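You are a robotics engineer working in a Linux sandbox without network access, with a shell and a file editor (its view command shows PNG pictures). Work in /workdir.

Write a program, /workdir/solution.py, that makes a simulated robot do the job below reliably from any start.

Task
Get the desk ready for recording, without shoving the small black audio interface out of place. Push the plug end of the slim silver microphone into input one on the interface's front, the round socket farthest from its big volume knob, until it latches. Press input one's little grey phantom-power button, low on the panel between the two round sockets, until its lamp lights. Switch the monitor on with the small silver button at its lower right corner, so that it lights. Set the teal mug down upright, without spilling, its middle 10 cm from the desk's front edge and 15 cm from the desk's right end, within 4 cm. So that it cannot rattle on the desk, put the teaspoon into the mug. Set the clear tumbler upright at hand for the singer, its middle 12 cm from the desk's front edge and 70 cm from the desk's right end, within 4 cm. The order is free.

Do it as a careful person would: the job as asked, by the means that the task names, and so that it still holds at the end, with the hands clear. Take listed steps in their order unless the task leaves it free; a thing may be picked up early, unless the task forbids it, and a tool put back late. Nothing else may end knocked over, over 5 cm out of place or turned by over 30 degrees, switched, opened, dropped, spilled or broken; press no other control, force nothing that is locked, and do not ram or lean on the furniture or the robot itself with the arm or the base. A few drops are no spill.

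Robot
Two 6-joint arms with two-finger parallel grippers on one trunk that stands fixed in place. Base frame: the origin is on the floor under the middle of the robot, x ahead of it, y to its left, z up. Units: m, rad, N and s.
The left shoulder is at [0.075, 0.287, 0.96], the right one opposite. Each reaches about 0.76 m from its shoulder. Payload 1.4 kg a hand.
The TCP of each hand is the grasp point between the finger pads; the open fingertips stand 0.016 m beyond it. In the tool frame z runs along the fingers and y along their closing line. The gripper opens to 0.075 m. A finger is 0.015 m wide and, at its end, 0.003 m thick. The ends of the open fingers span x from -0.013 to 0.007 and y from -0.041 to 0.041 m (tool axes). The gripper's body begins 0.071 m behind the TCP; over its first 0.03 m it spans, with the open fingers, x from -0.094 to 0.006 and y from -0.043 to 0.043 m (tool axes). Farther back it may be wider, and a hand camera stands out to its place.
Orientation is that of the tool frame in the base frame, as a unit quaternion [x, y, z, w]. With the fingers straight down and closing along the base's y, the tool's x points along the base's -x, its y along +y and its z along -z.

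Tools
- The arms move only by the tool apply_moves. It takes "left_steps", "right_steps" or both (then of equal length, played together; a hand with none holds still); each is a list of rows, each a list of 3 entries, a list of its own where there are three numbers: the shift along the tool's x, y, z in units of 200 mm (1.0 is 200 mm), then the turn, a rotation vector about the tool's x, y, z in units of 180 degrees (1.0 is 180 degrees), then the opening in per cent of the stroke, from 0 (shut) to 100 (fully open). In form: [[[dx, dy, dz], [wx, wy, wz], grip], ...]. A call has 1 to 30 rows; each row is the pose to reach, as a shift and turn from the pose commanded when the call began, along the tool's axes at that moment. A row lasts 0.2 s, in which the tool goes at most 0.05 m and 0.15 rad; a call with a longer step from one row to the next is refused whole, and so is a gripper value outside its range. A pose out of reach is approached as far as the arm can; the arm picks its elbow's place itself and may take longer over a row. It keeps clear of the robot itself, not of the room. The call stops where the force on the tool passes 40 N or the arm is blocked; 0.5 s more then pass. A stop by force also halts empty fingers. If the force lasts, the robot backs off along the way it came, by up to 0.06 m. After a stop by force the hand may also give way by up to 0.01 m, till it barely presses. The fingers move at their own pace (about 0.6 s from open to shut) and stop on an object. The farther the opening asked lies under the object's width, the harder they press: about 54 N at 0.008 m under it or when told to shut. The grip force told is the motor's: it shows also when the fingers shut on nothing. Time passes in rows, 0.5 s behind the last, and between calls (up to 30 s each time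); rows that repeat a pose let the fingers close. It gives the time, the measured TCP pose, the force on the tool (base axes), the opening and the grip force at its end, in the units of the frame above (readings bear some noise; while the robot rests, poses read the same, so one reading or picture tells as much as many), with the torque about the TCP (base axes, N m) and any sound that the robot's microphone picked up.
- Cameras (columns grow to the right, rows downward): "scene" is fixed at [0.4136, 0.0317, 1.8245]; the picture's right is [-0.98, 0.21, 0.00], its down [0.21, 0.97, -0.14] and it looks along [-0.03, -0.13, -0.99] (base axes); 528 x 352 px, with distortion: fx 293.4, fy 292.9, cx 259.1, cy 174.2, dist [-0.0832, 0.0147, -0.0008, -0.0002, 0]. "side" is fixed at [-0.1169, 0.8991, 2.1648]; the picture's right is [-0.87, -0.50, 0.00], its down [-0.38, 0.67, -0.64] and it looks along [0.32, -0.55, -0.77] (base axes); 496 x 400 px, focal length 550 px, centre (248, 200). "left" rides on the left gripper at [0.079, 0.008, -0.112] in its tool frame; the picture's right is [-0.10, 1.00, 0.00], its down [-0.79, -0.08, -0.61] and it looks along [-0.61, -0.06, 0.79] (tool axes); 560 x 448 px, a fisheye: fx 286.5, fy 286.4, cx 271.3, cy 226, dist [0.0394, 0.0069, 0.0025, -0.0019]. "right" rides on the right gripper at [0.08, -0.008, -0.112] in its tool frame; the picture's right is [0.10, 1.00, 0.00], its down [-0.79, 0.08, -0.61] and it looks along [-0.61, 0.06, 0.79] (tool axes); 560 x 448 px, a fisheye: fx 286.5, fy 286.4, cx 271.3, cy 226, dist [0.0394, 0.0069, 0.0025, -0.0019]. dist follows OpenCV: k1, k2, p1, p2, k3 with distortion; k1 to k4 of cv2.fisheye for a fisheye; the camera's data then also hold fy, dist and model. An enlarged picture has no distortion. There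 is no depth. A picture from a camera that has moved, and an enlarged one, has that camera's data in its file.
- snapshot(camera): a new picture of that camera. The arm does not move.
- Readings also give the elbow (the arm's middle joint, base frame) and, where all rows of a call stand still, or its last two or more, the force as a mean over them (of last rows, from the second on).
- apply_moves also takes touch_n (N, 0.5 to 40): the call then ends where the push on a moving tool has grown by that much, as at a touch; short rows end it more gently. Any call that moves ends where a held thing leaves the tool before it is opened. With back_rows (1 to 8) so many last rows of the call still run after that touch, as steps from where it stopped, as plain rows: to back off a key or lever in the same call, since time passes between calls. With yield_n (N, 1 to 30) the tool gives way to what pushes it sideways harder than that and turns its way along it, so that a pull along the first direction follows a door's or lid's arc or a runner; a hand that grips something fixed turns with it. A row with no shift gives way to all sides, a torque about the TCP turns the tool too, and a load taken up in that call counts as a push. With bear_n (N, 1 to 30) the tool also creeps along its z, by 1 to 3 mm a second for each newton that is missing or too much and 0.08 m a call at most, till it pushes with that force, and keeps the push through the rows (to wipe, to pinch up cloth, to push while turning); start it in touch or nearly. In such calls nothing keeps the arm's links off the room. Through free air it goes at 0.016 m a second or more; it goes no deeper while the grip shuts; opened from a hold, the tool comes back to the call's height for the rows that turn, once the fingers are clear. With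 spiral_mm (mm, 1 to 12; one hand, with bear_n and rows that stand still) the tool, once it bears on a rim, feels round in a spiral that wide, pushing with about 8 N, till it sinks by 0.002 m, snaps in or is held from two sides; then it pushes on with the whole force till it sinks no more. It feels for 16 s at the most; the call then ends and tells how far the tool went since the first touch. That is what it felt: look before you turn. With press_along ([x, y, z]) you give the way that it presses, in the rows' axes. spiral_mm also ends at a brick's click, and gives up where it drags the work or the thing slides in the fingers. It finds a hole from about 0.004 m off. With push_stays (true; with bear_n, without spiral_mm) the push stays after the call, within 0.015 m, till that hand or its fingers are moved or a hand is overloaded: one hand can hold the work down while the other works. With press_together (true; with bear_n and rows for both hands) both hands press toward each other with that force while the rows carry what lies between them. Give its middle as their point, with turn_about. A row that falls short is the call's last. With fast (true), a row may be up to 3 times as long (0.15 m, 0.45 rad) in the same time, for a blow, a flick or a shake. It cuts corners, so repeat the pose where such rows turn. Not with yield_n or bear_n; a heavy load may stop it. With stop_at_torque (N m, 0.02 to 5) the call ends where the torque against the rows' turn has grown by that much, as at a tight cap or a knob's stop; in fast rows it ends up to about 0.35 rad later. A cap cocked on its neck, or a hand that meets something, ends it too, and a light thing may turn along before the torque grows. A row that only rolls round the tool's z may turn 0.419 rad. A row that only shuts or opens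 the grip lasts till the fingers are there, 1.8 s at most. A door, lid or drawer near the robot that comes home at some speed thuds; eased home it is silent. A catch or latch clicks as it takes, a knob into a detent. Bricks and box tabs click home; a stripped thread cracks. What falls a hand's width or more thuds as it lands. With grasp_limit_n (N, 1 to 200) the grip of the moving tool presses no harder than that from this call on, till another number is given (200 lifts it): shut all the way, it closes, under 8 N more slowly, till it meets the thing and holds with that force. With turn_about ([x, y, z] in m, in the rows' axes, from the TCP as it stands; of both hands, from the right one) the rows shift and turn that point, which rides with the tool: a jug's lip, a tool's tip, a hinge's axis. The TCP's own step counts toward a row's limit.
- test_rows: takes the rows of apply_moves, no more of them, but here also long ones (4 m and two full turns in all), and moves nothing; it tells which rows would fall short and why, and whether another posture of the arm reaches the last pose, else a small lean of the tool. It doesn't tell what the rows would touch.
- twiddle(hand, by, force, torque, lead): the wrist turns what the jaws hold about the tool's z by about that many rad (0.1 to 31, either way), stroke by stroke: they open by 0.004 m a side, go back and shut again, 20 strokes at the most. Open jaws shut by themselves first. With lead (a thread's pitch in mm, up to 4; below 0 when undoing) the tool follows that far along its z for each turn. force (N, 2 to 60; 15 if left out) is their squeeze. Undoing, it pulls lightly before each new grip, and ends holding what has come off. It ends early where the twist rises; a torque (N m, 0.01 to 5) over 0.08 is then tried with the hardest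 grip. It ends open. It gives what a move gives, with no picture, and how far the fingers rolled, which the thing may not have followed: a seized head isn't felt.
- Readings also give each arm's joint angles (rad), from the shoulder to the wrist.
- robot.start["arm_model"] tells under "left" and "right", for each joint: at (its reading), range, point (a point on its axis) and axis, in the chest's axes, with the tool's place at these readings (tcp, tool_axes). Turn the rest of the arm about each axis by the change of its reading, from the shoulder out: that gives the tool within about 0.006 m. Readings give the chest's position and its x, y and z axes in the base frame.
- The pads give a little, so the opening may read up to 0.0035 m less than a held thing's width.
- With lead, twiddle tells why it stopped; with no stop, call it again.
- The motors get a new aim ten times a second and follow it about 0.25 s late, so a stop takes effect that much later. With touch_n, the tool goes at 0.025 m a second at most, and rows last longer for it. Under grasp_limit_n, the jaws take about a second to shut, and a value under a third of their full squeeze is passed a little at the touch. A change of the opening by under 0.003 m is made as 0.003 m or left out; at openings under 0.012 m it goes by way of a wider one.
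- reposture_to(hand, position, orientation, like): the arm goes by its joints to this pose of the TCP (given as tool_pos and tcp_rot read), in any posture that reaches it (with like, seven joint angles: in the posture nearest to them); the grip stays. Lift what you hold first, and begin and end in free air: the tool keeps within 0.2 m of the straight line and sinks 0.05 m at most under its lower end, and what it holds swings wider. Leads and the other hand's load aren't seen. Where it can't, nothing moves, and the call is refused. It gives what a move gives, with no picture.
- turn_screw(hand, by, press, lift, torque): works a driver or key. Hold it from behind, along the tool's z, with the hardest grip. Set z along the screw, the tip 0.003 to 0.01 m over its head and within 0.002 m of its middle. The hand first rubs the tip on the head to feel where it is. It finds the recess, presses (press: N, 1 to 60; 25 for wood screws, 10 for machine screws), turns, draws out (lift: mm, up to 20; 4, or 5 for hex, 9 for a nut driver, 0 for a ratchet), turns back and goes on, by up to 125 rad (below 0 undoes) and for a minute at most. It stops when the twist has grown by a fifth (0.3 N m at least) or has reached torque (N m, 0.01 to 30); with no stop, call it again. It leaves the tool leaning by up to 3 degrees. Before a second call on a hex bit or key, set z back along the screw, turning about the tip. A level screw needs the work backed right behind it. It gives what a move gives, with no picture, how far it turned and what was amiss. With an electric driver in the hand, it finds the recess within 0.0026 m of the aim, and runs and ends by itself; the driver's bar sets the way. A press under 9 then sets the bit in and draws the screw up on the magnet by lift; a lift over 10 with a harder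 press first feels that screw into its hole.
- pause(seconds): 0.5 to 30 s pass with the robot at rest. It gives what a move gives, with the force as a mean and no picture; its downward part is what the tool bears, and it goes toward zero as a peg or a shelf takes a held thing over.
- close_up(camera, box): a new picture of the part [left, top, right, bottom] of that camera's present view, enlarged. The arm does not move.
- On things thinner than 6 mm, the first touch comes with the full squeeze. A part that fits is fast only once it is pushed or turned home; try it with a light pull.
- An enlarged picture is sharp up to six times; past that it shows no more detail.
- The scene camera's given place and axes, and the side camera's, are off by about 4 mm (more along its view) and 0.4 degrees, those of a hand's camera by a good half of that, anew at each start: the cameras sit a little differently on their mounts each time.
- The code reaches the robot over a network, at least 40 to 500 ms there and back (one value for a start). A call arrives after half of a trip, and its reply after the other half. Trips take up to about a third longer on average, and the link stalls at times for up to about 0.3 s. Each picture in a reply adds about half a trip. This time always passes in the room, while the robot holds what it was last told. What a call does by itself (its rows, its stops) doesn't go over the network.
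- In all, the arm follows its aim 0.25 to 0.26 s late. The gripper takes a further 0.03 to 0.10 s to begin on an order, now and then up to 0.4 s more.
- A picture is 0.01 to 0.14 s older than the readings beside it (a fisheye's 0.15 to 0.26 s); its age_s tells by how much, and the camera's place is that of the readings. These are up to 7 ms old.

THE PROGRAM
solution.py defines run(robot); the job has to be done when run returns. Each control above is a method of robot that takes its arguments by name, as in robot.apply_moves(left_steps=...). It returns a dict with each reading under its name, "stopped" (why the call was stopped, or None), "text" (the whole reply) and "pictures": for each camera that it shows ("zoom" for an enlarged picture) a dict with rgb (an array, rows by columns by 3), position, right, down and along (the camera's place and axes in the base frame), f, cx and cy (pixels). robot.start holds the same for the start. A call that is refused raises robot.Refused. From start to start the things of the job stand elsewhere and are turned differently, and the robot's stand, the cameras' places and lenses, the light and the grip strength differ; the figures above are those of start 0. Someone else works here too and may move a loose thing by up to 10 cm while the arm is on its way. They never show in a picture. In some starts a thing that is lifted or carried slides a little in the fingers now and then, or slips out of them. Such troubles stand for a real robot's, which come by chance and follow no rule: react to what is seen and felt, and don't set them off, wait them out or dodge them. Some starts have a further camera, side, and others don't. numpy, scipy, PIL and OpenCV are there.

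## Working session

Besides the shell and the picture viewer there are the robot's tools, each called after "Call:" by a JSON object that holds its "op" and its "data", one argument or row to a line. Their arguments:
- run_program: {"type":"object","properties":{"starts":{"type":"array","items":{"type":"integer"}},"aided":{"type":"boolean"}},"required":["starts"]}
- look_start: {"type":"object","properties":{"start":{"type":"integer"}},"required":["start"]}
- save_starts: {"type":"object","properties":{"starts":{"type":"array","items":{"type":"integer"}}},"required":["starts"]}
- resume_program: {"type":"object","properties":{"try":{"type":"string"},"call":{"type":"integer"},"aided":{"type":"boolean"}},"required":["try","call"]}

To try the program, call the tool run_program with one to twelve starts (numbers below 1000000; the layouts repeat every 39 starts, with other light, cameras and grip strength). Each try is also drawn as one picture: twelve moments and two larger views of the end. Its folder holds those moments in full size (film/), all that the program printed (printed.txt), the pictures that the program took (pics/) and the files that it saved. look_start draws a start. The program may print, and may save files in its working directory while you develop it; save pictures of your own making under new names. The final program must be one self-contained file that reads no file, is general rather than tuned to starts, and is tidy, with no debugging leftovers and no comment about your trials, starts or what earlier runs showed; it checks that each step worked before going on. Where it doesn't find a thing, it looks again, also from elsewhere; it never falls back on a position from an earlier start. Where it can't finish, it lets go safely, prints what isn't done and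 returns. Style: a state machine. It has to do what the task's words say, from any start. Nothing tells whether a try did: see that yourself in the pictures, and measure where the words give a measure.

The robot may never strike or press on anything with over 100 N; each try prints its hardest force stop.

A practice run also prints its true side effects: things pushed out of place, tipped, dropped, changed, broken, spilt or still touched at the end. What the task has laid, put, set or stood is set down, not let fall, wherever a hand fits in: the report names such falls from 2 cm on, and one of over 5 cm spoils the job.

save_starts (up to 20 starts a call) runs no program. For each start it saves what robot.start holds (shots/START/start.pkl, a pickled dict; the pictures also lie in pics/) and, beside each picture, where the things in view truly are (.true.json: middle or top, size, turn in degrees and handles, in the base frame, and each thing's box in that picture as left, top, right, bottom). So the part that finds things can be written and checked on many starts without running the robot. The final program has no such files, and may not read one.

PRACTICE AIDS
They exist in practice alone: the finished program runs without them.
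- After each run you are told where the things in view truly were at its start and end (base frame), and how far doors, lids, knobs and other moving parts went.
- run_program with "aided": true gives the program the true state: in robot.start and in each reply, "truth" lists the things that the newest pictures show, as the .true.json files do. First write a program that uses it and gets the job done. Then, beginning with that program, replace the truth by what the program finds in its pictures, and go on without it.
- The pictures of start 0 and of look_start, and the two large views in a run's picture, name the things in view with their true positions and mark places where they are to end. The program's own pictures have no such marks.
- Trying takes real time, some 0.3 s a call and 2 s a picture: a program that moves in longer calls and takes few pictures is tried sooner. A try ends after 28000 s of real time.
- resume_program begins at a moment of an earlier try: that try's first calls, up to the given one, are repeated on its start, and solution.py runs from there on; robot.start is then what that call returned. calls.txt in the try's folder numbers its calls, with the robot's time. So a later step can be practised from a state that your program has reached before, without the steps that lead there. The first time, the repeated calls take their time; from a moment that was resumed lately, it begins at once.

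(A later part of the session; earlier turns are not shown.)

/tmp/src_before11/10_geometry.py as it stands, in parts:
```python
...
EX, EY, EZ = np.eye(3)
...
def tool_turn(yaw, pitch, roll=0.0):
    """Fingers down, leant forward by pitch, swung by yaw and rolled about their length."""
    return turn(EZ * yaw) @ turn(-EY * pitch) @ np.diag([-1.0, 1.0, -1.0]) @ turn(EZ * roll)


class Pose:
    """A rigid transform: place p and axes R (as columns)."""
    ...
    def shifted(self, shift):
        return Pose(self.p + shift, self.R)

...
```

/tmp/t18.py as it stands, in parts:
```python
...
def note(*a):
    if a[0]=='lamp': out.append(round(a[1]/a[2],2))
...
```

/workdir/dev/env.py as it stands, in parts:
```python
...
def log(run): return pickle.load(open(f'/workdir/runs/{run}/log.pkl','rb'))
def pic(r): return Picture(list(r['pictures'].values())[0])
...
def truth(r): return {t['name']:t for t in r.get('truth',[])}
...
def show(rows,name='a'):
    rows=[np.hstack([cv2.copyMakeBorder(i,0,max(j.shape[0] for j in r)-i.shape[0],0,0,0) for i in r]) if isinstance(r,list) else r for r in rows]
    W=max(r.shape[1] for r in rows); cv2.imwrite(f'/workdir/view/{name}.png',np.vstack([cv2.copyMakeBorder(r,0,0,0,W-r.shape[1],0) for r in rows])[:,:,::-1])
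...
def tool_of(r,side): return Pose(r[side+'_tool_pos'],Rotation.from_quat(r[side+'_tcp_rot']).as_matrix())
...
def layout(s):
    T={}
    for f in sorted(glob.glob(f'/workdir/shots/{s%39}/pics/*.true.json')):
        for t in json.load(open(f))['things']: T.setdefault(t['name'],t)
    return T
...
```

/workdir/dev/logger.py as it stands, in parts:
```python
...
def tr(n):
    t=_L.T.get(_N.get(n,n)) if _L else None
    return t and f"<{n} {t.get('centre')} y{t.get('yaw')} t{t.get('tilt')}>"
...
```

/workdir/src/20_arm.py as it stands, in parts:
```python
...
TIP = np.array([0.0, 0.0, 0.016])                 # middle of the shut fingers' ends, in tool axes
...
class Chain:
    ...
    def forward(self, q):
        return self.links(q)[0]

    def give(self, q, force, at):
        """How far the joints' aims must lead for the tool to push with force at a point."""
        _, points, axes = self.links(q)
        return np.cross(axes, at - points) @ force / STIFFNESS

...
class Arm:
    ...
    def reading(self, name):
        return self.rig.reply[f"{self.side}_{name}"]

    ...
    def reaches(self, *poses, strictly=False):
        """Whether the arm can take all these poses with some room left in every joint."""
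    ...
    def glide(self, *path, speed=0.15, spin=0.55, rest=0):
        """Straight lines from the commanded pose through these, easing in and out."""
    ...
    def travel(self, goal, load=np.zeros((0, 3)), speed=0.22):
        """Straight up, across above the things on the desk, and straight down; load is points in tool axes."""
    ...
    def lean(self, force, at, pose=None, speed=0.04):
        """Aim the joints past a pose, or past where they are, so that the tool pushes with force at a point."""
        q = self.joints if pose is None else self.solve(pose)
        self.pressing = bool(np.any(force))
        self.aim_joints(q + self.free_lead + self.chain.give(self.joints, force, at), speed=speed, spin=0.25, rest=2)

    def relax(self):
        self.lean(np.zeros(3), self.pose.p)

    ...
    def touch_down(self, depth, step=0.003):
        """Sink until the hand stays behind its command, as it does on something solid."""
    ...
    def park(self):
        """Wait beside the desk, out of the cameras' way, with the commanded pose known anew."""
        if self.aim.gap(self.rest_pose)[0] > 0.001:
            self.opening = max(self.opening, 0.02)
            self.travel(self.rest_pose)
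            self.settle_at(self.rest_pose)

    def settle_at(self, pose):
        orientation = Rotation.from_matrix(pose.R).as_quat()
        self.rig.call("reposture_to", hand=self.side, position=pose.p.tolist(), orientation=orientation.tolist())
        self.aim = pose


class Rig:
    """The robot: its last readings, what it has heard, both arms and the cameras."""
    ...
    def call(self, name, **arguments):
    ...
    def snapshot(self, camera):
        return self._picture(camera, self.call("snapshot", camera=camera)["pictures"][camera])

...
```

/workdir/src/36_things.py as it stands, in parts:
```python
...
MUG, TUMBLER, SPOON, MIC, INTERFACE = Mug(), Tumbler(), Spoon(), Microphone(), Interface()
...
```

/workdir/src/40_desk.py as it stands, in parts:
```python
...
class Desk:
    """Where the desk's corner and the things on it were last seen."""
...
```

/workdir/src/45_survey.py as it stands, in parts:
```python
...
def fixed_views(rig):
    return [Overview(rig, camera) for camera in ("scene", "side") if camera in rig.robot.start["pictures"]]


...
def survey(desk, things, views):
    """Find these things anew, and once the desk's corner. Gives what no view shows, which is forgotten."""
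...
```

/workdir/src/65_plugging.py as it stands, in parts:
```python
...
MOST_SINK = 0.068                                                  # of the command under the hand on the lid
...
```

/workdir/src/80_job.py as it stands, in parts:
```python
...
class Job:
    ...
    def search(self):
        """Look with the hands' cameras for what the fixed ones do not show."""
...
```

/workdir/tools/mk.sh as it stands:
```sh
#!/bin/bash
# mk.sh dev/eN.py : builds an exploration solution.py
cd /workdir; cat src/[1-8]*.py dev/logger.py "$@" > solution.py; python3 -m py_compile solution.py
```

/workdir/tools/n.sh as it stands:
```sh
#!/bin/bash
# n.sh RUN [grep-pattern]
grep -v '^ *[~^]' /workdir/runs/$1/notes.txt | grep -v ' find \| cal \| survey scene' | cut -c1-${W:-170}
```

```bash
cd /workdir; cat > /tmp/v1.py <<'E'
exec(open('/workdir/dev/env.py').read())
L=log('062_start238'); ims=[]
for i in (38,54,56,69,71):
    n,k,r=L[i]
    if n=='close_up':
        p=pic(r); T=truth(r); print(i,r['by'][1:4],T.get('teaspoon'))
        ims.append(cv2.resize(p.rgb,None,fx=0.6,fy=0.6,interpolation=cv2.INTER_AREA))
L=log('062_start245'); im2=[]
for i in (108,111,114):
    n,k,r=L[i]; p=pic(r); im2.append(cv2.resize(p.rgb,None,fx=0.6,fy=0.6,interpolation=cv2.INTER_AREA))
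show([ims[:3],im2])
E
python3 /tmp/v1.py; sed -n 1,330p src/36_things.py
```

```text
38 ['close_up', 'look_in_hand', 'dip_spoon'] {'name': 'teaspoon', 'centre': [0.311, -0.274, 0.752], 'size': [0.14, 0.029, 0.014], 'yaw': 89.0, 'tilt': 20, 'foot_top_z': [0.74, 0.764], 'handles': [[0.311, -0.294, 0.751]]}
54 ['close_up', 'look_at', '<lambda>'] {'name': 'teaspoon', 'centre': [0.295, -0.27, 0.736], 'size': [0.14, 0.029, 0.014], 'yaw': 108.0, 'tilt': 176, 'foot_top_z': [0.725, 0.747], 'handles': [[0.301, -0.288, 0.737]]}
56 ['close_up', 'look_at', 'pick_spoon'] {'name': 'teaspoon', 'centre': [0.295, -0.27, 0.736], 'size': [0.14, 0.029, 0.014], 'yaw': 108.0, 'tilt': 176, 'foot_top_z': [0.725, 0.747], 'handles': [[0.301, -0.288, 0.737]]}
69 ['close_up', 'look_at', '<lambda>'] {'name': 'teaspoon', 'centre': [0.295, -0.27, 0.736], 'size': [0.14, 0.029, 0.014], 'yaw': 108.0, 'tilt': 176, 'foot_top_z': [0.725, 0.747], 'handles': [[0.301, -0.288, 0.737]]}
71 ['close_up', 'look_at', 'pick_spoon'] {'name': 'teaspoon', 'centre': [0.295, -0.27, 0.736], 'size': [0.14, 0.029, 0.014], 'yaw': 108.0, 'tilt': 176, 'foot_top_z': [0.725, 0.747], 'handles': [[0.301, -0.288, 0.737]]}


def greyness(flat):
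    """1 where a patch is as colourless as steel, 0 where it is as warm as its wood."""
    warmth = tints(flat)[..., 1]
    return np.clip((0.85 - warmth / max(np.percentile(warmth, 70), 0.3)) / 0.4, 0, 1)


def tealness(rgb):
    red, green, blue = np.moveaxis(rgb.astype(np.float32), -1, 0)
    return np.clip(4 * (np.minimum(np.minimum(green, 1.1 * blue), 2 * green - blue) - red) / (green + red + 20), 0, 1)


def level_pose(x, y, height, yaw=0.0):
    return Pose([x, y, DESK_HEIGHT + height], turn(EZ * yaw))


class Thing:
    """A thing that rests on the desk, found by its plan and then by its edges.

    Subclasses give name, level (of the origin over the desk), radius (mm), yaws, cue, plan and edges.
    """

    grain, least_match, least_share, least_held_share = 0.7, 0.3, 0.55, 0.4
    rolls = (0.0,)                                # how it may lie turned about its x axis
    held_play = (0.005, 0.003, 0.005, 0.1, 0.1, 0.05)

    def kernel(self, yaw):
        """Weights that add up to 1 on the plan and to -1 on a band around it."""
        def turned(x, y):
            return self.plan(x * np.cos(yaw) + y * np.sin(yaw), y * np.cos(yaw) - x * np.sin(yaw))
        inside = drawn(self.radius + 10, self.radius + 10, turned, self.grain)
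        band = np.clip(3 * cv2.GaussianBlur(inside, (0, 0), 3.5 * self.grain), 0, 1) * (inside < 0.15)
        return inside / inside.sum() - band / band.sum()

    def roughly(self, picture, area, slack, strictness=1.0):
        """Scores and poses of the best matches within an area (a pose and half sizes), best first."""
        middle, half = area
        margin, trials = self.radius + 10, []
        for rise in (-0.014, 0.0, 0.014) if slack else (0.0,):
            plane = Pose([*middle.p[:2], DESK_HEIGHT + self.level + rise], middle.R)
            flat, seen = flattened(picture, plane, *(1000 * np.array(half) + margin), self.grain)
            cue = (np.atleast_3d(self.cue(flat)) * seen[..., None]).astype(np.float32)
            for yaw in self.yaws:
                scores = cv2.matchTemplate(cue, self.kernel(yaw), cv2.TM_CCORR)
                _, score, _, place = cv2.minMaxLoc(scores)
                offset = (place - (np.array(scores.shape[::-1]) - 1) / 2) * [1, -1] / self.grain / 1000
                trials.append((score, plane @ Pose([*offset, 0], turn(EZ * yaw))))
        best = sorted(trials, key=lambda trial: -trial[0])[:3]
        return [(score, pose) for score, pose in best if score > strictness * self.least_match]

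    def exactly(self, picture, guess, slack):
        """The pose and its share of edges; slack is 0 for a camera whose place is well known, else 1."""
        play = [0.01, 0.01, 0.0005 + 0.01 * slack, 0.005 + 0.04 * slack, 0.005 + 0.04 * slack, 0.1]
        return max((trace(picture, guess @ rolled(roll), self.edges, play, [0.006, 0.003, 0.0015, 0.001])
                    for roll in self.rolls), key=lambda fit: fit[1])

    def find(self, picture, guess, reach, slack):
        """Its pose, which is at most so far from the guess."""
        area = Pose(guess.p, np.eye(3)), (reach, reach)
        starts = [guess] + [pose for _, pose in self.roughly(picture, area, slack, 0.5)]
        pose, share = max((self.exactly(picture, start, slack) for start in starts), key=lambda fit: fit[1])
        note("find", self.name, slack, share)
        if share < self.least_share:
            raise OutOfSight(self.name)
        return self.finished(picture, pose)

    def finished(self, picture, pose):
        return pose

    def held(self, picture, guess):
        """The pose and its share of edges, when a hand holds it about as guessed."""
        return trace(picture, guess, self.edges, self.held_play, [0.007, 0.004, 0.002, 0.001])

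    def outline(self, lengths, widths, heights, change):
        """Both long sides of a thing that lies along x."""
        return [(np.c_[lengths, side * widths, heights], side * EY, change) for side in (-1, 1)]


class Mug(Thing):
    """The origin is the middle of the rim; x points to the handle."""

    name, level, radius, yaws = "the mug", 0.095, 40, (0.0,)
    least_match, middle = 0.5, (0.008, 0, 0)
    wall, depth, weight, pinch = 0.0375, 0.089, 5.0, 0.018
    posts = np.array([[0, 0, 0, 0.040], [0.058, 0, -0.008, 0.018]])

    @staticmethod
    def cue(flat):
        """Which way edges run, whichever side of them is the brighter, wherever teal is near."""
        layers = cv2.GaussianBlur(tints(flat), (0, 0), 0.7)
        right, up = np.gradient(layers, axis=1), -np.gradient(layers, axis=0)
        ways = np.stack([(right ** 2 - up ** 2).sum(2), 2 * (right * up).sum(2)], -1)
        teal = cv2.dilate(cv2.blur(tealness(flat), (7, 7)), np.ones((101, 101), np.uint8))
        return ways * (np.clip(teal / 0.25, 0, 1) / ((right ** 2 + up ** 2).sum(2) + 0.003))[..., None]

    def kernel(self, yaw):
        ring = drawn(50, 50, lambda x, y: np.abs(np.hypot(x, y) - 38) < 1.5, self.grain)
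        angle = 2 * np.arctan2(*lattice(50, 50, self.grain)[::-1])
        return (np.stack([np.cos(angle), np.sin(angle)], -1) * (ring / ring.sum())[..., None]).astype(np.float32)

    def edges(self, eye):
        heights = np.linspace(-0.085, -0.008, 20)
        lining, out = arc(0.0383, 0, 2 * np.pi, 90)
        sides = flanks(eye, heights, 0.0398 + 0.016 * heights) if np.hypot(*eye[:2]) > 0.1 else ()
        return [(lining, -out, PALER)] + [(*flank, WARMER) for flank in sides]

    def finished(self, picture, pose):
        """Turn the pose to the handle: the side that sticks out teal, or else one that the body hides."""
        loop = np.array([[r, 0, z] for r, z in ((50, -15), (60, -19), (68, -30), (70, -45), (66, -60), (55, -72))])
        yaws = np.radians(np.arange(0, 360, 4))
        pixels = picture.pixel(pose(np.array([loop @ turn(EZ * yaw).T for yaw in yaws]) / 1000))
        ring = arc(0.041, 0, 2 * np.pi, 40)[0]
        body = np.zeros(picture.rgb.shape[:2], np.float32)
        hull = cv2.convexHull(picture.pixel(pose(np.r_[ring, ring - self.level * EZ])).clip(-5e3, 5e3).astype(np.int32))
        cv2.fillConvexPoly(body, hull, 1.0)
        hidden = (picture.sample(pixels, body) > 0.5) | ~picture.holds(pixels)
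        scores = np.where(hidden, 0.2, np.minimum(tealness(picture.sample(pixels)), 0.5)).mean(1)
        scores = sum(np.roll(scores, k) for k in (-2, -1, 0, 1, 2))
        return pose @ Pose(np.zeros(3), turn(EZ * yaws[np.argmax(scores)]))

    @staticmethod
    def wall_is_bare(picture, pose):
        """Whether nothing shows in front of the side that faces the camera."""
        near = bearing(picture.pose.p - pose.p)
        wall = pose.p + arc(0.04, near - 0.55, near + 0.55, 12)[0] - np.linspace(0.015, 0.04, 6)[:, None, None] * EZ
        note("wall", np.mean(tealness(picture.sample(picture.pixel(wall))) > 0.15))
        return np.mean(tealness(picture.sample(picture.pixel(wall))) > 0.15) > 0.85

    @staticmethod
    def spoon_lean(picture, pose):
        """The way that a spoon's handle leans on the rim, seen as a stripe across lining and rim; or None."""
        ways, skews, slopes = np.meshgrid(*map(np.radians, (range(0, 360, 3), range(-24, 25, 8), range(52, 73, 5))))
        ways, skews, slopes = ways.ravel(), skews.ravel(), slopes.ravel()
        rests = pose.p + 0.034 * np.c_[np.cos(ways), np.sin(ways), 0 * ways]
        along = np.c_[np.cos(ways + skews) * np.cos(slopes), np.sin(ways + skews) * np.cos(slopes), np.sin(slopes)]
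        lines = rests[:, None] + along[:, None] * np.linspace(-0.032, 0.026, 16)[:, None]
        across = np.cross(along, unit(picture.pose.p - rests))
        end_on = np.linalg.norm(across, axis=1) < 0.55
        layers = cv2.GaussianBlur(tints(picture.rgb), (0, 0), 1.0)
        left, *middles, right = (picture.sample(picture.pixel(lines + side * unit(across)[:, None]), layers)
                                 for side in (-0.0065, -0.0016, 0, 0.0016, 0.0065))
        stripes = np.max([np.minimum(*(np.linalg.norm(middle - side, axis=2) for side in (left, right)))
                          for middle in middles], 0) - 0.5 * np.linalg.norm(left - right, axis=2)
        steel = tealness(picture.sample(picture.pixel(lines))) < 0.3
        scores = (np.clip(stripes / 0.3, 0, 1) * steel).mean(1) * ~end_on
        note("lean", scores.max(), np.degrees([ways[scores.argmax()], skews[scores.argmax()], slopes[scores.argmax()]]))
        return ways[scores.argmax()] if scores.max() > 0.66 else None


class Tumbler(Thing):
    """The origin is the middle of the rim, which shows as a dark ring."""

    name, level, radius, yaws = "the tumbler", 0.092, 40, (0.0,)
    wall, weight, pinch, middle = 0.038, 2.5, 0.024, (0, 0, 0)
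    posts = np.array([[0, 0, 0, 0.040]])

    @staticmethod
    def cue(flat):
        return np.clip(cv2.morphologyEx(tints(flat)[..., 0], cv2.MORPH_BLACKHAT, np.ones((7, 7), np.uint8)) / 0.3, 0, 1)

    @staticmethod
    def plan(x, y):
        return np.abs(np.hypot(x, y) - 38) < 1.6

    def edges(self, eye):
        ring, out = arc(1.0, 0, 2 * np.pi, 60)
        return [(ring * 0.0399, out, BRIGHTER), (ring * 0.0373, -out, BRIGHTER)]


class Spoon(Thing):
    """The origin is its middle, 7 mm over the desk; x points to the bowl."""

    name, level, radius, yaws = "the teaspoon", 0.007, 72, np.radians(np.arange(0, 360, 4))
    LENGTHS = (-70, -68, -64, -55, -45, -30, 0, 15, 22, 26, 32, 40, 47, 55, 62, 67, 70)
    WIDTHS = (1, 3.6, 4.5, 4.6, 4.4, 4, 2.8, 2.2, 2.2, 7.5, 11.8, 14, 14.3, 13.2, 10.5, 6.5, 1)
    HEIGHTS = (-5, -5, -5.5, -5.8, -4.7, -2.5, 3.2, 5.5, 5, 4.5, 4, 3.5, 3, 2.5, 2, 1.7, 1.5)
    least_held_share, rolls = 0.2, (0.0, -0.33, 0.33)
    held_play = (0.005, 0.002, 0.001, 0.1, 0.1, 0.05)              # between the fingers' ends it cannot sink
    posts = np.array([[x, 0, 0.007, 0.006 if x < 0.03 else 0.014] for x in np.linspace(-0.065, 0.057, 11)])
    cue = staticmethod(greyness)

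    def plan(self, x, y):
        return np.abs(y) < np.interp(x, self.LENGTHS, self.WIDTHS, left=0, right=0)

    def spine(self, lengths):
        """Points of its middle line at so many metres from the origin."""
        lengths = np.asarray(lengths, float)
        return np.stack([lengths, 0 * lengths, np.interp(1000 * lengths, self.LENGTHS, self.HEIGHTS) / 1000], -1)

    def edges(self, eye, first=-0.069):
        edges = []
        for lengths in (np.arange(first, 0.02, 0.003), np.arange(0.025, 0.0695, 0.0015)):
            widths = np.interp(1000 * lengths, self.LENGTHS, self.WIDTHS) / 1000
            edges += self.outline(lengths, widths, self.spine(lengths)[:, 2], WARMER)
        return edges


class Microphone(Thing):
    """The origin is the middle of its axis; x points to the plug's end and z to the latch slot."""

    name, level, radius, yaws = "the microphone", 0.010, 82, np.radians(np.arange(0, 360, 4))
    END = Pose([0.08, 0, 0], np.c_[EZ, EY, -EX])          # the plug's end: x to the slot, z along the body
    posts = np.array([[x, 0, 0.011, 0.011] for x in np.linspace(-0.07, 0.07, 9)])
    cue = staticmethod(greyness)

    @staticmethod
    def plan(x, y):
        return np.abs(y) < np.interp(x, (-80, -38, -8, 67, 68, 80), (7, 6.6, 10, 10, 8, 8), left=0, right=0)

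    def edges(self, eye):
        edges, eye = [], self.END.inverse()(eye)
        for first, last in ((0.014, 0.031), (0.046, 0.086), (0.090, 0.116), (0.120, 0.145)):
            heights = np.arange(first, last, 0.002)
            radii = np.interp(heights, [0.088, 0.118], [0.010, 0.0066])
            edges += [(line, out, ANY) for line, out in flanks(eye, heights, radii)]
        ring = arc(0.010, bearing(eye) - 1.0, bearing(eye) + 1.0, 16)[0]
        edges += [(ring + 0.032 * EZ, -EZ, BRIGHTER), (ring + 0.044 * EZ, EZ, BRIGHTER)]
        for side in (-1, 1):
            long, short = np.linspace(0.018, 0.024, 8), np.linspace(-0.002, 0.002, 5)
            edges.append((np.outer(long, EZ) + [0.01, side * 0.003, 0], side * EY, BRIGHTER))
            edges.append((np.outer(short, EY) + [0.01, 0, 0.021 + side * 0.005], side * EZ, BRIGHTER))
        return [(self.END(line), way @ self.END.R.T, change) for line, way, change in edges]

    def marked(self, picture, pose):
        """How much darker the black band and the slot show than the steel around them."""
        near = bearing(self.END.inverse()(pose.inverse()(picture.pose.p)))
        ring = arc(0.010, near - 0.5, near + 0.5, 7)[0]
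        heights = np.array([0.0335, 0.038, 0.0425, 0.0275, 0.0305, 0.0455, 0.050, 0.054])
        shades = tints(picture.sample(picture.pixel((pose @ self.END)(ring + heights[:, None, None] * EZ))))[..., 0]
        return float(shades[3:].mean() - shades[:3].mean())

    def traced(self, picture, guess, play, reaches):
        """The best tracing from several places along its axis, among them where the black band fits best."""
        slid = [guess @ Pose([x, 0, 0], np.eye(3)) for x in np.arange(-2, 2.01, 0.1) * play[0]]
        starts = guess, slid[6], max(slid, key=lambda start: self.marked(picture, start))
        return max((trace(picture, start, self.edges, play, reaches) for start in starts), key=lambda fit: fit[1])

    def slot(self, picture, pose, least_contrast):
        """How far the slot shows rolled from where a pose has it; None if it does not show."""
        near = bearing(self.END.inverse()(pose.inverse()(picture.pose.p)))
        ring = arc(0.010, near - 1.35, near + 1.35, 55)[0]
        heights = np.array([0.0195, 0.0225, 0.0285, 0.0305])
        shades = tints(picture.sample(picture.pixel((pose @ self.END)(ring + heights[:, None, None] * EZ))))[..., 0]
        darker = np.convolve(shades[2:].mean(0) - shades[:2].mean(0), np.ones(11) / 11, "same")
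        return -bearing(ring[darker.argmax()]) if darker.max() > least_contrast else None

    def finished(self, picture, pose):
        """Rolled as its slot shows; a slot that does not show lies underneath."""
        roll = self.slot(picture, pose, 0.2)
        return pose @ rolled(np.pi - roll_of(pose) if roll is None else roll)

    def held(self, picture, guess):
        play, reaches = [0.006, 0.002, 0.004, 0.04, 0.05, 0.02], [0.005, 0.003, 0.0015, 0.001, 0.001]
        pose, share = self.traced(picture, guess, play, reaches)
        roll = self.slot(picture, pose, 0.45) or 0.0
        return self.traced(picture, pose @ rolled(roll), play, reaches) if abs(roll) > 0.1 else (pose, share)

    def exactly(self, picture, guess, slack):
        play = [0.01, 0.01, 0.0005 + 0.01 * slack, 0.2, 0.005 + 0.04 * slack, 0.1]
        pose, share = self.traced(picture, guess, play, [0.004, 0.002, 0.001, 0.001])
        return pose, share * (self.marked(picture, pose) > 0.35)


class Interface(Thing):
    """The origin is the middle of its black lid; x points away from the robot."""

    name, level, radius, yaws = "the interface", 0.050, 130, np.radians(np.arange(-45, 46, 1.5))
    grain, least_match = 0.4, 0.6
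    SOCKET = Pose([-0.0645, 0.0895, -0.0215], np.c_[-EY, EZ, -EX])
    posts = np.array([[x, y, 0.018, 0.033] for x in (-0.048, 0, 0.038) for y in np.linspace(-0.082, 0.082, 6)])

    @staticmethod
    def cue(flat):
        return greyness(flat) * np.clip(2 - 5 * flat.mean(2) / np.percentile(flat.mean(2), 70) / 2, 0, 1)

    @staticmethod
    def plan(x, y):
        return block(x, y, 135, 215)

    def find(self, picture, guess, reach, slack):
        for _, pose in self.roughly(picture, (Pose(guess.p, np.eye(3)), (reach, reach)), slack):
            return pose
        raise OutOfSight(self.name)


MUG, TUMBLER, SPOON, MIC, INTERFACE = Mug(), Tumbler(), Spoon(), Microphone(), Interface()


def mosaic(pictures, plane, half_width, half_height, grain):
    """Log colours that the pictures show on a plane; NaN where none shows it."""
    whole = np.full((*lattice(half_width, half_height, grain)[0].shape, 3), np.nan, np.float32)
    for picture in pictures:
        flat, seen = flattened(picture, plane, half_width, half_height, grain)
        whole[seen] = np.log(flat[seen] + 5.0)
    return whole


def strongest_step(profile, inner, outer):
    """Where a profile rises most, comparing so many values after and before; and by how much."""
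    rises = np.convolve(np.nan_to_num(profile), np.r_[np.ones(inner) / inner, -np.ones(outer) / outer], "valid")
    known = np.convolve(np.isnan(profile), np.ones(inner + outer), "valid") == 0
    return np.argmax(rises * known) + outer - 0.5, np.max(rises * known)


def desk_corner(pictures, inside):
    """The desk's front right corner, with x into the desk; inside is a point of its bare front part."""
    grain, half_width, half_height, bevel = 0.5, 620, 330, 0.017
    trials = []
    for yaw in np.radians(np.arange(-10, 10.1, 1.0)):
        plane = level_pose(*inside[:2], 0.0, yaw) @ Pose(np.zeros(3), np.c_[EY, -EX, EZ])
        red, green, blue = np.moveaxis(mosaic(pictures, plane, half_width, half_height, grain), -1, 0)
        hues = np.stack([3 * (green - 0.6 * red - 0.4 * blue), 0.5 * (red - blue)], -1)
        row, col = np.array(red.shape) // 2
        wood = np.nanmedian(hues[row - 20:row + 20, col - 120:col + 120], (0, 1))
        likeness = np.nan_to_num(np.exp(-np.sum(((hues - wood) / [0.12, 0.09]) ** 2, -1)))
        front, sharpness = strongest_step(likeness[:row + 10, col - 150:col + 200].mean(1), 5, 5)
        trials.append((sharpness, yaw, front, plane, hues[..., 0]))
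    sharpness, yaw, front, plane, olive = max(trials, key=lambda trial: trial[0])
    strip = olive[int(front) + 5:int(front) + 105, :col - 50]
    profile = np.where(np.isnan(strip).mean(0) < 0.5, np.median(np.nan_to_num(strip, nan=-1), 0), np.nan)
    end, contrast = strongest_step(profile, 8, 8)
    if sharpness < 0.25 or contrast < 0.08:
        raise Setback("the desk's edges are not in sight")
    return Pose(plane([(end - col) / grain / 1000, (row - front) / grain / 1000 + bevel, 0]), turn(EZ * yaw))
```

View /workdir/view/a.png

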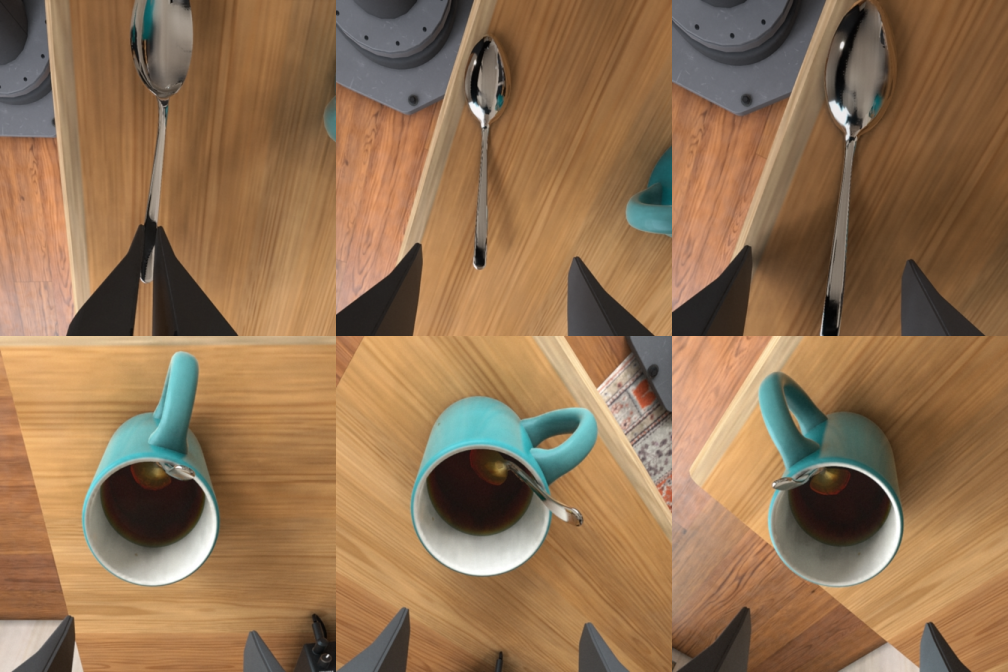

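```bash
cd /workdir; cat /tmp/t49.py; python3 /tmp/t49.py 062; for s in 271 235; do W=150 tools/n.sh 062_start$s | grep -B7 -A1 "SETBACK" | head -40; done
```

```text
exec(open('/workdir/dev/env.py').read())
import os,re
for pat in sys.argv[1:]:
  for d in sorted(glob.glob(f'/workdir/runs/{pat}_*')):
    run=os.path.basename(d)
    if not os.path.exists(d+'/notes.txt'): continue
    N=[(int(re.match(r'#(\d+)',l).group(1)),l.strip()) for l in open(d+'/notes.txt') if l.startswith('#')]
    holds=[i for i,l in N if re.search(r' hold \[',l)]
    if not holds: continue
    L=log(run); i0=holds[0]
    while 'right_tool_pos' not in L[i0][2]: i0-=1
    last=p0=tool_of(L[i0][2],'right')(TIP); t0=L[i0][2]['time']
    for i in range(i0+1,len(L)):
        nm,k,r=L[i]
        if 'right_tool_pos' not in r: continue
        p=tool_of(r,'right')(TIP)
        if p[2]-p0[2]>0.01: break
        if p[2]-last[2]<-0.0015:
            rows=k.get('left_steps') or k.get('right_steps') or [None]
            print(run,f"#{i} {r['time']-t0:.0f}s dz{(p-last)[2]*1e3:.1f}",'L' if 'left_steps' in k else 'R',len(rows),np.round(np.array(rows[-1][0])*200) if rows[-1] else '',r.get('heard',''),'| prev:',[l[:60] for j,l in N if j<i][-1:],'| next:',[l[:60] for j,l in N if j>=i][:1])
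        last=p
062_start237 #145 67s dz-5.4 L 8 [-5. 15. 10.]  | prev: ['#136 t236 phantom 0 70 -14'] | next: ['#145 t250   line [0.096 0.065 0.347]']
062_start239 #129 43s dz-5.3 L 8 [-5. 21. 33.]  | prev: ['#123 t187 phantom 0 70 -14'] | next: ['#132 t201   line [ 1.015 -0.982 0.994]']
062_start252 #196 89s dz-4.5 L 8 [-1.  5.  9.]  | prev: ['#193 t298 plug [-3. -0.5 -2.4] [1. 0. 0.] 0.943 <box [0.6, -'] | next: ['#196 t303   aim [-0.5 -0.6] [ 1.26 -1.208 -0.847]']
062_start256 #140 54s dz-6.2 L 6 [ -0. -98. -36.]  | prev: ['#139 t209 phantom 0 70 -14'] | next: ['#148 t222   line [-1.5 1.2 -4.2]']
062_start271 #126 36s dz-5.5 L 17 [-134.   51.  -75.]  | prev: ['#124 t191 == plug_in'] | next: ['#128 t199 find the microphone 1 0.962']
#206 t307 survey side mug None
#206 t307 == search
#215 t320 survey right mug [ 0.348 -0.221  0.823]y16 err [-0.2 3.3] -9
#222 t324 survey right teaspoon None
#235 t346 survey left teaspoon None
#238 t364 == choose
#238 t364 == put_spoon_in_mug
#238 t364 SETBACK the teaspoon is not in sight
#238 t364 == recover
--
#256 t364 survey side teaspoon None
#256 t364 == search
#265 t386 survey right mug [ 0.347 -0.221  0.823]y16 err [-0.5 3.3] -9
#271 t390 survey right teaspoon None
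#282 t412 survey left teaspoon None
#285 t427 == choose
#285 t427 == put_spoon_in_mug
#285 t427 SETBACK the teaspoon is not in sight
#285 t427 == recover
#0 t0 == prepare
#14 t20 == look
#18 t20 corner scene [ 0.261 -0.469  0.728]y1 err [6. 1.1]
#22 t20 == choose
#22 t20 == put_spoon_in_mug
#28 t42 SETBACK the teaspoon is not in sight
#28 t42 == recover
```

```bash
cd /workdir; for s in 271 239 237 252 256; do echo == $s; W=150 tools/n.sh 062_start$s | grep -E "touch|bear|hold|press|plug |push|snap|slid|pic|SETBACK|click" | awk '/bear/{f=1} f' | grep -B100 -m1 -A2 -E "0\.75[0-4]\] y|0\.75\] y" | tail -12; done
```

```text
== 271
#105 t156 bear 3 78.4
#106 t158 bear 10.7 77.9
#107 t161 hold [ 1.2 12.4 5.2] <box [0.55, -0.004, 0.763] y-84.0 t90>
#121 t187   ! click  ['stroke', 'press', 'press_phantom', 'switch_phantom_on']
#121 t187 press 3.2 [-0.5 0.6 -2.4] <box [0.55, -0.004, 0.763] y-84.0 t90>
#123 t188 pic  <box [0.55, -0.004, 0.762] y-84.0 t90>
#137 t214 plug [-18.7 30.8 38.7] [-1. -3. 2.] 0.935 <box [0.547, -0.01, 0.752] y-85.0 t90>
#139 t217 plug [-0.1 -1.6 23.2] [ 0. 0. -0.] 0.981 <box [0.547, -0.01, 0.752] y-85.0 t90>
#142 t220 plug [-0.4 -1.7 3.6] [ 1. 0. -0.] 0.963 <box [0.547, -0.01, 0.752] y-85.0 t90>
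== 239
#102 t149 bear 3 78.6
#103 t150 bear 12.3 78.5
#104 t154 hold [-2.4 8.4 2. ] <box [0.554, -0.059, 0.762] y-79.0 t90>
#120 t184   ! click, click  ['stroke', 'press', 'press_phantom', 'switch_phantom_on']
#120 t184 press 3.2 [ 0.6 1.3 -1.6] <box [0.554, -0.059, 0.762] y-79.0 t90>
#122 t185 pic  <box [0.554, -0.059, 0.762] y-79.0 t90>
#138 t211   ! click  ['stroke', 'press', 'press_phantom', 'switch_phantom_on']
#138 t211 press 3.2 [-0.6 1. -2.1] <box [0.546, -0.056, 0.752] y-85.0 t90>
#140 t212 pic  <box [0.546, -0.056, 0.752] y-85.0 t90>
#154 t238 plug [-5. 26.6 39.8] [-0. -3. 6.] 0.894 <box [0.546, -0.056, 0.752] y-85.0 t90>
== 237
#106 t180 bear 12.1 78.2
#107 t183 hold [-0.8 10.6 1.4] <box [0.55, -0.054, 0.763] y-84.0 t90>
#119 t208   ! click, click  ['stroke', 'press', 'press_phantom', 'switch_phantom_on']
#119 t208 press 3.2 [-0.3 0.9 -2.7] <box [0.55, -0.054, 0.762] y-84.0 t90>
#121 t210 pic  <box [0.55, -0.054, 0.762] y-84.0 t90>
#133 t231   ! click, click  ['stroke', 'press', 'press_phantom', 'switch_phantom_on']
#133 t231 press 3.2 [-0.2 1.4 -3. ] <box [0.551, -0.054, 0.762] y-84.0 t90>
#135 t233 pic  <box [0.55, -0.054, 0.762] y-85.0 t90>
#149 t258   ! click  ['stroke', 'press', 'press_phantom', 'switch_phantom_on']
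#149 t258 press 3.2 [-0.8 0.4 -2.4] <box [0.549, -0.056, 0.751] y-85.0 t90>
#151 t260 pic  <box [0.549, -0.056, 0.751] y-85.0 t90>
#165 t288 plug [-28.8 12.7 29.5] [ 2. 0. -0.] 0.863 <box [0.549, -0.056, 0.751] y-85.0 t90>
== 252
#143 t214 hold [ 0.4 10.8 -1.1] <box [0.6, -0.004, 0.763] y-85.0 t90>
#157 t240   ! click  ['stroke', 'press', 'press_phantom', 'switch_phantom_on']
#157 t240 press 3.2 [-1.5 0.8 -2.3] <box [0.6, -0.004, 0.763] y-85.0 t90>
#159 t242 pic  <box [0.6, -0.004, 0.763] y-85.0 t90>
#173 t268 plug [-33.2 10.1 28.5] [8. 2. 1.] 0.933 <box [0.6, -0.004, 0.763] y-85.0 t90>
#175 t270 plug [ 1.8 0.3 19.2] [-0. 1. -0.] 0.929 <box [0.6, -0.004, 0.763] y-85.0 t90>
#180 t278 plug [3.6 0.9 6.5] [ 0. 0. -0.] 0.929 <box [0.6, -0.004, 0.763] y-85.0 t90>
#186 t287 plug [-1. -0.5 -2.4] [-1. 0. -0.] 0.918 <box [0.6, -0.004, 0.763] y-85.0 t90>
#193 t298 plug [-3. -0.5 -2.4] [1. 0. 0.] 0.943 <box [0.6, -0.004, 0.763] y-85.0 t90>
#198 t305 plug [-0.9 0.3 -2.6] [-7. 0. 0.] 0.937 <box [0.599, -0.007, 0.751] y-85.0 t90>
#203 t312 plug [-1.3 -1. -2.5] [1. 0. 0.] 0.899 <box [0.6, -0.007, 0.751] y-85.0 t90>
#208 t320 plug [-0.5 0.2 -6.7] [-1. -0. -0.] 0.918 <box [0.599, -0.007, 0.751] y-85.0 t90>
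== 256
#105 t154 bear 9.27 68.3
#106 t157 hold [-0.9 8.4 2.9] <box [0.6, -0.004, 0.763] y-84.0 t90>
#122 t186   ! click, click  ['stroke', 'press', 'press_phantom', 'switch_phantom_on']
#122 t186 press 3.2 [-1.2 2. -3. ] <box [0.601, -0.004, 0.763] y-85.0 t90>
#124 t188 pic  <box [0.601, -0.004, 0.763] y-85.0 t90>
#136 t206   ! click, click  ['stroke', 'press', 'press_phantom', 'switch_phantom_on']
#136 t206 press 3.2 [-2.2 -0.1 -2.1] <box [0.601, -0.004, 0.763] y-85.0 t90>
#138 t207 pic  <box [0.601, -0.004, 0.762] y-85.0 t90>
#156 t236   ! click  ['stroke', 'press', 'press_phantom', 'switch_phantom_on']
#156 t236 press 3.2 [-0.7 1.7 -2.8] <box [0.603, -0.008, 0.751] y-84.0 t90>
#158 t237 pic  <box [0.603, -0.008, 0.751] y-84.0 t90>
#172 t262 plug [-25.2 15.2 33.3] [ 2. 1. -0.] 0.94 <box [0.603, -0.008, 0.751] y-84.0 t90>
```

```bash
cd /workdir; cat > /tmp/t51.py <<'E'
exec(open('/workdir/dev/env.py').read())
import os,re
for pat in sys.argv[1:]:
  out=[]
  for d in sorted(glob.glob(f'/workdir/runs/{pat}_*')):
    run=os.path.basename(d)
    if not os.path.exists(d+'/notes.txt'): continue
    N=[(int(re.match(r'#(\d+)',l).group(1)),l.strip()) for l in open(d+'/notes.txt') if l.startswith('#')]
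    holds=[i for i,l in N if re.search(r' hold \[',l)]
    if not holds: continue
    L=log(run); i0=holds[0]
    while 'right_tool_pos' not in L[i0][2]: i0-=1
    last=p0=tool_of(L[i0][2],'right')(TIP); t0=L[i0][2]['time']; col=None
    for i in range(i0+1,len(L)):
        nm,k,r=L[i]
        if 'right_tool_pos' not in r: continue
        p=tool_of(r,'right')(TIP)
        if p[2]-p0[2]>0.01: break
        if p[2]-last[2]<-0.003 and col is None: col=r['time']-t0
        last=p; t=r['time']-t0
    s=int(run.split('start')[1]); T=layout(s)
    F=np.array(L[i0][2]['right_wrist_force'])
    g=T['audio interface']
    out.append((g['yaw'],g['centre'][0],g['centre'][1],s,col,t,F,(p0-[*g['centre'][:2],0.728])*1e3))
  print(pat)
  for o in sorted(out,key=lambda o:o[:4]): print('  ',*o[:4],f"{'COL %.0f'%o[4] if o[4] else 'ok  %.0f'%o[5]:8s}",o[6],o[7].round(0))
E
python3 /tmp/t51.py 037 041 046 050 053 054 061 062
```

```text
037
   -84.0 0.505 -0.007 49 ok  84   [-3.1  0.  12.7] [-6. 44. 51.]
   -84.0 0.555 -0.107 47 ok  96   [-1.1  0.9 12.7] [-15.  49.  49.]
   -84.0 0.555 -0.057 52 COL 86   [-2.8  0.1 12.2] [-7. 53. 54.]
   -84.0 0.605 -0.107 51 ok  101  [-2.8  1.6 13.3] [-21.  59.  51.]
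   -84.0 0.605 -0.057 45 ok  83   [-3.2  0.1 12.4] [-14.  57.  53.]
   -79.0 0.559 -0.061 46 ok  132  [-1.3  0.6 11.8] [-23.  49.  53.]
041
   -84.0 0.505 -0.057 60 COL 78   [ 0.9 -0.1 12.1] [-17.  39.  51.]
   -84.0 0.505 -0.007 53 ok  123  [ 0.   0.4 11.2] [-21.  50.  51.]
   -84.0 0.555 -0.107 55 COL 62   [ 2.3  1.5 12. ] [-18.  55.  50.]
   -84.0 0.605 -0.107 56 ok  111  [-0.8  0.4 12.6] [-5. 53. 54.]
   -84.0 0.605 -0.107 64 ok  187  [ 0.2  1.4 13.9] [-14.  61.  51.]
   -84.0 0.605 -0.057 54 ok  151  [-1.3  0.4 12.1] [-27.  57.  56.]
   -84.0 0.605 -0.057 62 ok  124  [ 1.2  2.1 12.4] [-21.  62.  52.]
   -84.0 0.605 -0.057 63 COL 92   [-2.6  0.4 13.5] [-24.  52.  46.]
   -84.0 0.605 -0.007 61 ok  277  [-2.1  0.4 11.9] [-39.  44.  49.]
   -79.0 0.509 -0.061 59 ok  104  [ 0.   0.3 13.1] [-29.  56.  58.]
046
   -84.0 0.505 -0.057 71 ok  89   [-1.   0.4 12.4] [-6. 46. 54.]
   -84.0 0.505 -0.007 92 ok  106  [-1.6  0.2 12.6] [-18.  50.  51.]
   -84.0 0.555 -0.057 66 ok  127  [-0.8  1.2 12.2] [-23.  49.  47.]
   -84.0 0.555 -0.007 69 ok  123  [-1.6  0.6 14.2] [-19.  64.  59.]
   -84.0 0.605 -0.107 65 ok  110  [-1.4  0.1 12.2] [-18.  52.  50.]
   -84.0 0.655 -0.057 89 ok  119  [-4.  -1.3 11.4] [-24.  67.  62.]
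   -79.0 0.559 -0.111 68 ok  103  [-2.2 -0.7 13.6] [-19.  56.  51.]
   -79.0 0.559 -0.111 70 ok  104  [ 1.6  0.1 12.3] [-36.  51.  53.]
   -79.0 0.609 -0.061 67 ok  123  [-3.  -1.1 13.2] [-20.  54.  46.]
050
   -84.0 0.505 -0.057 74 ok  98   [-1.5  0.  11.5] [-29.  43.  44.]
   -84.0 0.505 -0.057 87 ok  123  [-1.9  0.9 10.9] [-21.  39.  47.]
   -84.0 0.555 -0.057 78 ok  99   [-0.2  0.6 12.9] [-21.  49.  49.]
   -84.0 0.555 -0.007 72 ok  144  [-1.3  0.4 11.4] [-17.  59.  54.]
   -84.0 0.555 -0.007 76 COL 79   [-1.  -0.2 10.8] [-25.  51.  56.]
   -84.0 0.605 -0.107 77 COL 138  [-1.5  0.7 11.7] [-26.  52.  47.]
   -84.0 0.605 -0.007 135 ok  103  [-3.6 -1.1  9.7] [-27.  50.  49.]
   -84.0 0.605 -0.007 139 COL 78   [-8.4 -3.2 10.7] [-29.  47.  52.]
   -84.0 0.655 -0.057 128 COL 44   [-5.7 -1.5  9.2] [-29.  54.  64.]
   -84.0 0.655 -0.057 175 COL 134  [-3.3 -0.7  8.7] [-32.  47.  50.]
   -79.0 0.559 -0.061 75 ok  137  [ 1.3  0.3 12.5] [-25.  48.  54.]
   -79.0 0.609 -0.111 73 ok  107  [ 1.4  0.9 10.5] [-28.  52.  52.]
053
   -84.0 0.555 -0.057 3 COL 324  [-0.6  0.3  9.5] [-16.  55.  52.]
   -84.0 0.605 -0.107 17 COL 32   [-3.2 -0.5  8.3] [-22.  67.  54.]
   -84.0 0.605 -0.107 26 COL 80   [2.  0.4 9.4] [-12.  65.  51.]
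   -84.0 0.605 -0.057 6 COL 78   [-4.7 -0.9  9.1] [-31.  62.  55.]
   -79.0 0.559 -0.111 1 COL 45   [-2.9 -0.6  9.8] [-25.  63.  52.]
   -79.0 0.559 -0.061 5 COL 120  [-1.1 -0.9  9.1] [-27.  57.  51.]
054
   -84.0 0.555 -0.057 0 COL 27   [-3.3  0.   9.1] [-16.  59.  48.]
   -84.0 0.555 -0.057 4 COL 209  [-0.8 -0.5  9. ] [-15.  64.  46.]
   -84.0 0.555 -0.057 27 COL 87   [1.3 0.5 8.8] [-12.  56.  47.]
   -84.0 0.605 -0.057 6 COL 62   [-1.5  0.6  8.8] [-29.  63.  55.]
   -84.0 0.605 -0.057 24 COL 81   [-3.1  0.1  9.8] [-23.  65.  46.]
   -79.0 0.559 -0.061 36 COL 46   [-1.9 -0.8  9.7] [-31.  55.  55.]
061
   -84.0 0.555 -0.057 0 COL 261  [-0.5  0.3 12. ] [-13.  48.  49.]
   -84.0 0.555 -0.057 3 COL 390  [-1.7 -0.3 11.4] [-18.  42.  53.]
   -84.0 0.555 -0.057 4 COL 142  [-2.7  0.1 11.3] [-13.  53.  47.]
   -84.0 0.555 -0.057 27 COL 69   [-2.2 -0.2 11.7] [-9. 45. 48.]
   -84.0 0.605 -0.107 17 COL 247  [ 0.3  0.9 10.6] [-21.  55.  54.]
   -84.0 0.605 -0.107 26 COL 92   [-0.7  0.  11.1] [-10.  50.  52.]
   -84.0 0.605 -0.057 6 COL 213  [-0.8  0.5 10.6] [-27.  52.  56.]
   -84.0 0.605 -0.057 24 COL 25   [-4.1 -0.8 11.1] [-22.  53.  47.]
   -79.0 0.559 -0.111 1 ok  505  [-0.1  0.5 12.4] [-25.  49.  52.]
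   -79.0 0.559 -0.061 5 COL 309  [-0.1  0.3 12.3] [-24.  46.  52.]
062
   -84.0 0.555 -0.057 237 COL 67   [-3.5 -0.7 10.9] [-18.  52.  51.]
   -84.0 0.555 -0.057 238 ok  100  [-2.2  0.  10.5] [-26.  49.  48.]
   -84.0 0.555 -0.007 267 ok  83   [-8.5 -3.2 10.7] [-15.  57.  54.]
   -84.0 0.555 -0.007 271 COL 36   [-2.1 -0.7 11.1] [-17.  55.  55.]
   -84.0 0.605 -0.107 236 ok  88   [-0.9  0.  10.5] [-16.  53.  53.]
   -84.0 0.605 -0.007 252 COL 89   [0.1 0.  9.8] [-15.  51.  49.]
   -84.0 0.605 -0.007 256 COL 54   [-4.4 -0.8  9.8] [-18.  43.  53.]
   -84.0 0.655 -0.057 245 ok  125  [-5.3 -1.9  8.6] [-15.  48.  67.]
   -84.0 0.655 -0.057 253 ok  92   [0.5 0.9 8.8] [-22.  48.  51.]
   -79.0 0.559 -0.111 235 ok  100  [-3.2 -0.4 13.2] [-20.  50.  52.]
   -79.0 0.559 -0.061 239 COL 43   [-1.3  0.4 12.2] [-24.  44.  52.]
   -79.0 0.609 -0.111 268 ok  103  [-1.5  1.5 11.2] [-21.  49.  53.]
```

```bash
cd /workdir; cat > dev/m6.py <<'E'
VARIANTS=VARS
def hold(rig,desk,a,n,side,back):
    arm, panel = rig.right, desk.panel()
    spot = panel([a, 0.0215, n])
    turns = (tool_turn(*np.radians([yaw, 70 - 0.3 * yaw, 38])) for yaw in range(80, 35, -5))
    poses = (Pose(spot - R @ TIP, R) for R in turns)
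    pose = next((pose for pose in poses if arm.reaches(pose.shifted([0.008, 0.008, 0.045]), pose)), None)
    arm.opening = 0.0
    arm.travel(pose.shifted(0.045 * EZ))
    arm.glide(pose.shifted(0.03 * EZ), speed=0.03, rest=2)
    arm.touch_down(0.056, 0.004)
    way=-EZ+side*panel.R[:,0]-back*panel.R[:,2]; joints=arm.joints
    sink = (arm.chain.forward(joints).p - arm.chain.forward(joints + arm.chain.give(joints, way, arm.pose(TIP))).p)[2]
    return way,MOST_SINK/sink
def main(robot):
    rig=Rig(robot); desk=Desk()
    for a in rig.arms.values(): a.settle_at(a.pose)
    for a in rig.arms.values(): a.park()
    survey(desk,(INTERFACE,),fixed_views(rig)); arm=rig.right
    key=round(robot.start['pictures']['scene']['position'][0],4)
    name,a,n,side,back,forces=VARIANTS[KEYS.get(key,0)%len(VARIANTS)]
    note('variant',name,key,tr('box'))
    way,cap=hold(rig,desk,a/1e3,n/1e3,side,back)
    for f in forces:
        try: arm.lean(min(f,cap)*way,arm.pose(TIP))
        except Setback as e: note('SETBACK',e)
    rig.snapshot('scene'); t0=robot.t; b=robot.T['audio interface']
    note('hold',min(f,cap),(arm.pose(TIP)-[*b['centre'][:2],0.728])*1e3,np.array(arm.reading('wrist_force')),tr('box'))
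    while robot.t-t0<300:
        rig.call('pause',seconds=24); rig.snapshot('scene'); rig.call('pause',seconds=0.5)
        note('z',arm.pose(TIP)*1e3,tr('box'))
        if robot.T['audio interface']['centre'][2]<0.756: break
    note('RESULT',name,'COL' if robot.T['audio interface']['centre'][2]<0.756 else 'ok',round(robot.t-t0),tr('box'))
    arm.relax(); arm.glide(arm.aim.shifted(0.04*EZ),speed=0.06)
E
ls shots | head -50 | tr '\n' ' '; python3 - <<'E'
import pickle
for s in (0,1,3,4,5,6,17,24,26,27,36,2):
    print(s,pickle.load(open(f'/workdir/shots/{s}/start.pkl','rb'))['pictures']['scene']['position'])
E
```

```text
0 1 10 11 12 13 14 15 16 17 18 19 2 20 21 22 23 24 25 26 27 28 29 3 30 31 32 33 34 35 36 37 38 4 5 6 7 8 9 0 [0.4136 0.0317 1.8245]
1 [0.5019 0.0124 1.7791]
3 [-0.0377 -0.0664  2.0951]
4 [ 0.5749 -0.1615  1.7599]
5 [0.6494 0.1618 1.7468]
6 [ 0.2782 -0.31    1.7623]
17 [0.5968 0.4008 2.0985]
24 [0.6643 0.2543 1.7225]
26 [0.709  0.0421 2.1222]
27 [0.71   0.1372 1.741 ]
36 [ 0.0644 -0.1211  1.757 ]
2 [ 0.5605 -0.4186  1.7813]
```

```bash
cd /workdir; cat > /tmp/mk6.py <<'E'
exec(open('/workdir/dev/env.py').read())
import subprocess
starts=eval(sys.argv[1]); V=sys.argv[2]
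keys={round(float(pickle.load(open(f'/workdir/shots/{s}/start.pkl','rb'))['pictures']['scene']['position'][0]),4):i for i,s in enumerate(starts)}
assert len(keys)==len(starts)
open('/tmp/pre.py','w').write(f"KEYS={keys}\nVARS={V}\n")
subprocess.run(['/workdir/tools/mk.sh','/tmp/pre.py','dev/m6.py'])
E
python3 - <<'E'
exec(open('/workdir/dev/env.py').read())
import collections
G=collections.defaultdict(list)
for s in range(39):
    g=layout(s)['audio interface']; G[g['yaw'],g['centre'][0],g['centre'][1]].append(s)
for k in sorted(G): print(k,G[k])
E
```

```text
(-84.0, 0.505, -0.057) [9, 21, 32, 35]
(-84.0, 0.505, -0.007) [10, 14]
(-84.0, 0.555, -0.107) [8, 16]
(-84.0, 0.555, -0.057) [0, 3, 4, 13, 27]
(-84.0, 0.555, -0.007) [30, 33, 37]
(-84.0, 0.605, -0.107) [2, 12, 17, 25, 26, 38]
(-84.0, 0.605, -0.057) [6, 15, 23, 24]
(-84.0, 0.605, -0.007) [18, 22]
(-84.0, 0.655, -0.057) [11, 19]
(-79.0, 0.509, -0.061) [20]
(-79.0, 0.559, -0.111) [1, 29, 31]
(-79.0, 0.559, -0.061) [5, 7, 36]
(-79.0, 0.609, -0.111) [34]
(-79.0, 0.609, -0.061) [28]
```

```bash
cd /workdir; python3 /tmp/mk6.py "[0,3,4,13,27,30,33,37,8,16,5,7]" "[('A',50,-56,-0.13,0,(3,13)),('B',75,-35,-0.13,0,(3,13)),('C',50,-56,0.1,0,(3,13)),('D',50,-56,-0.13,0,(3,13,3))]"
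```

```text
(no output)
```

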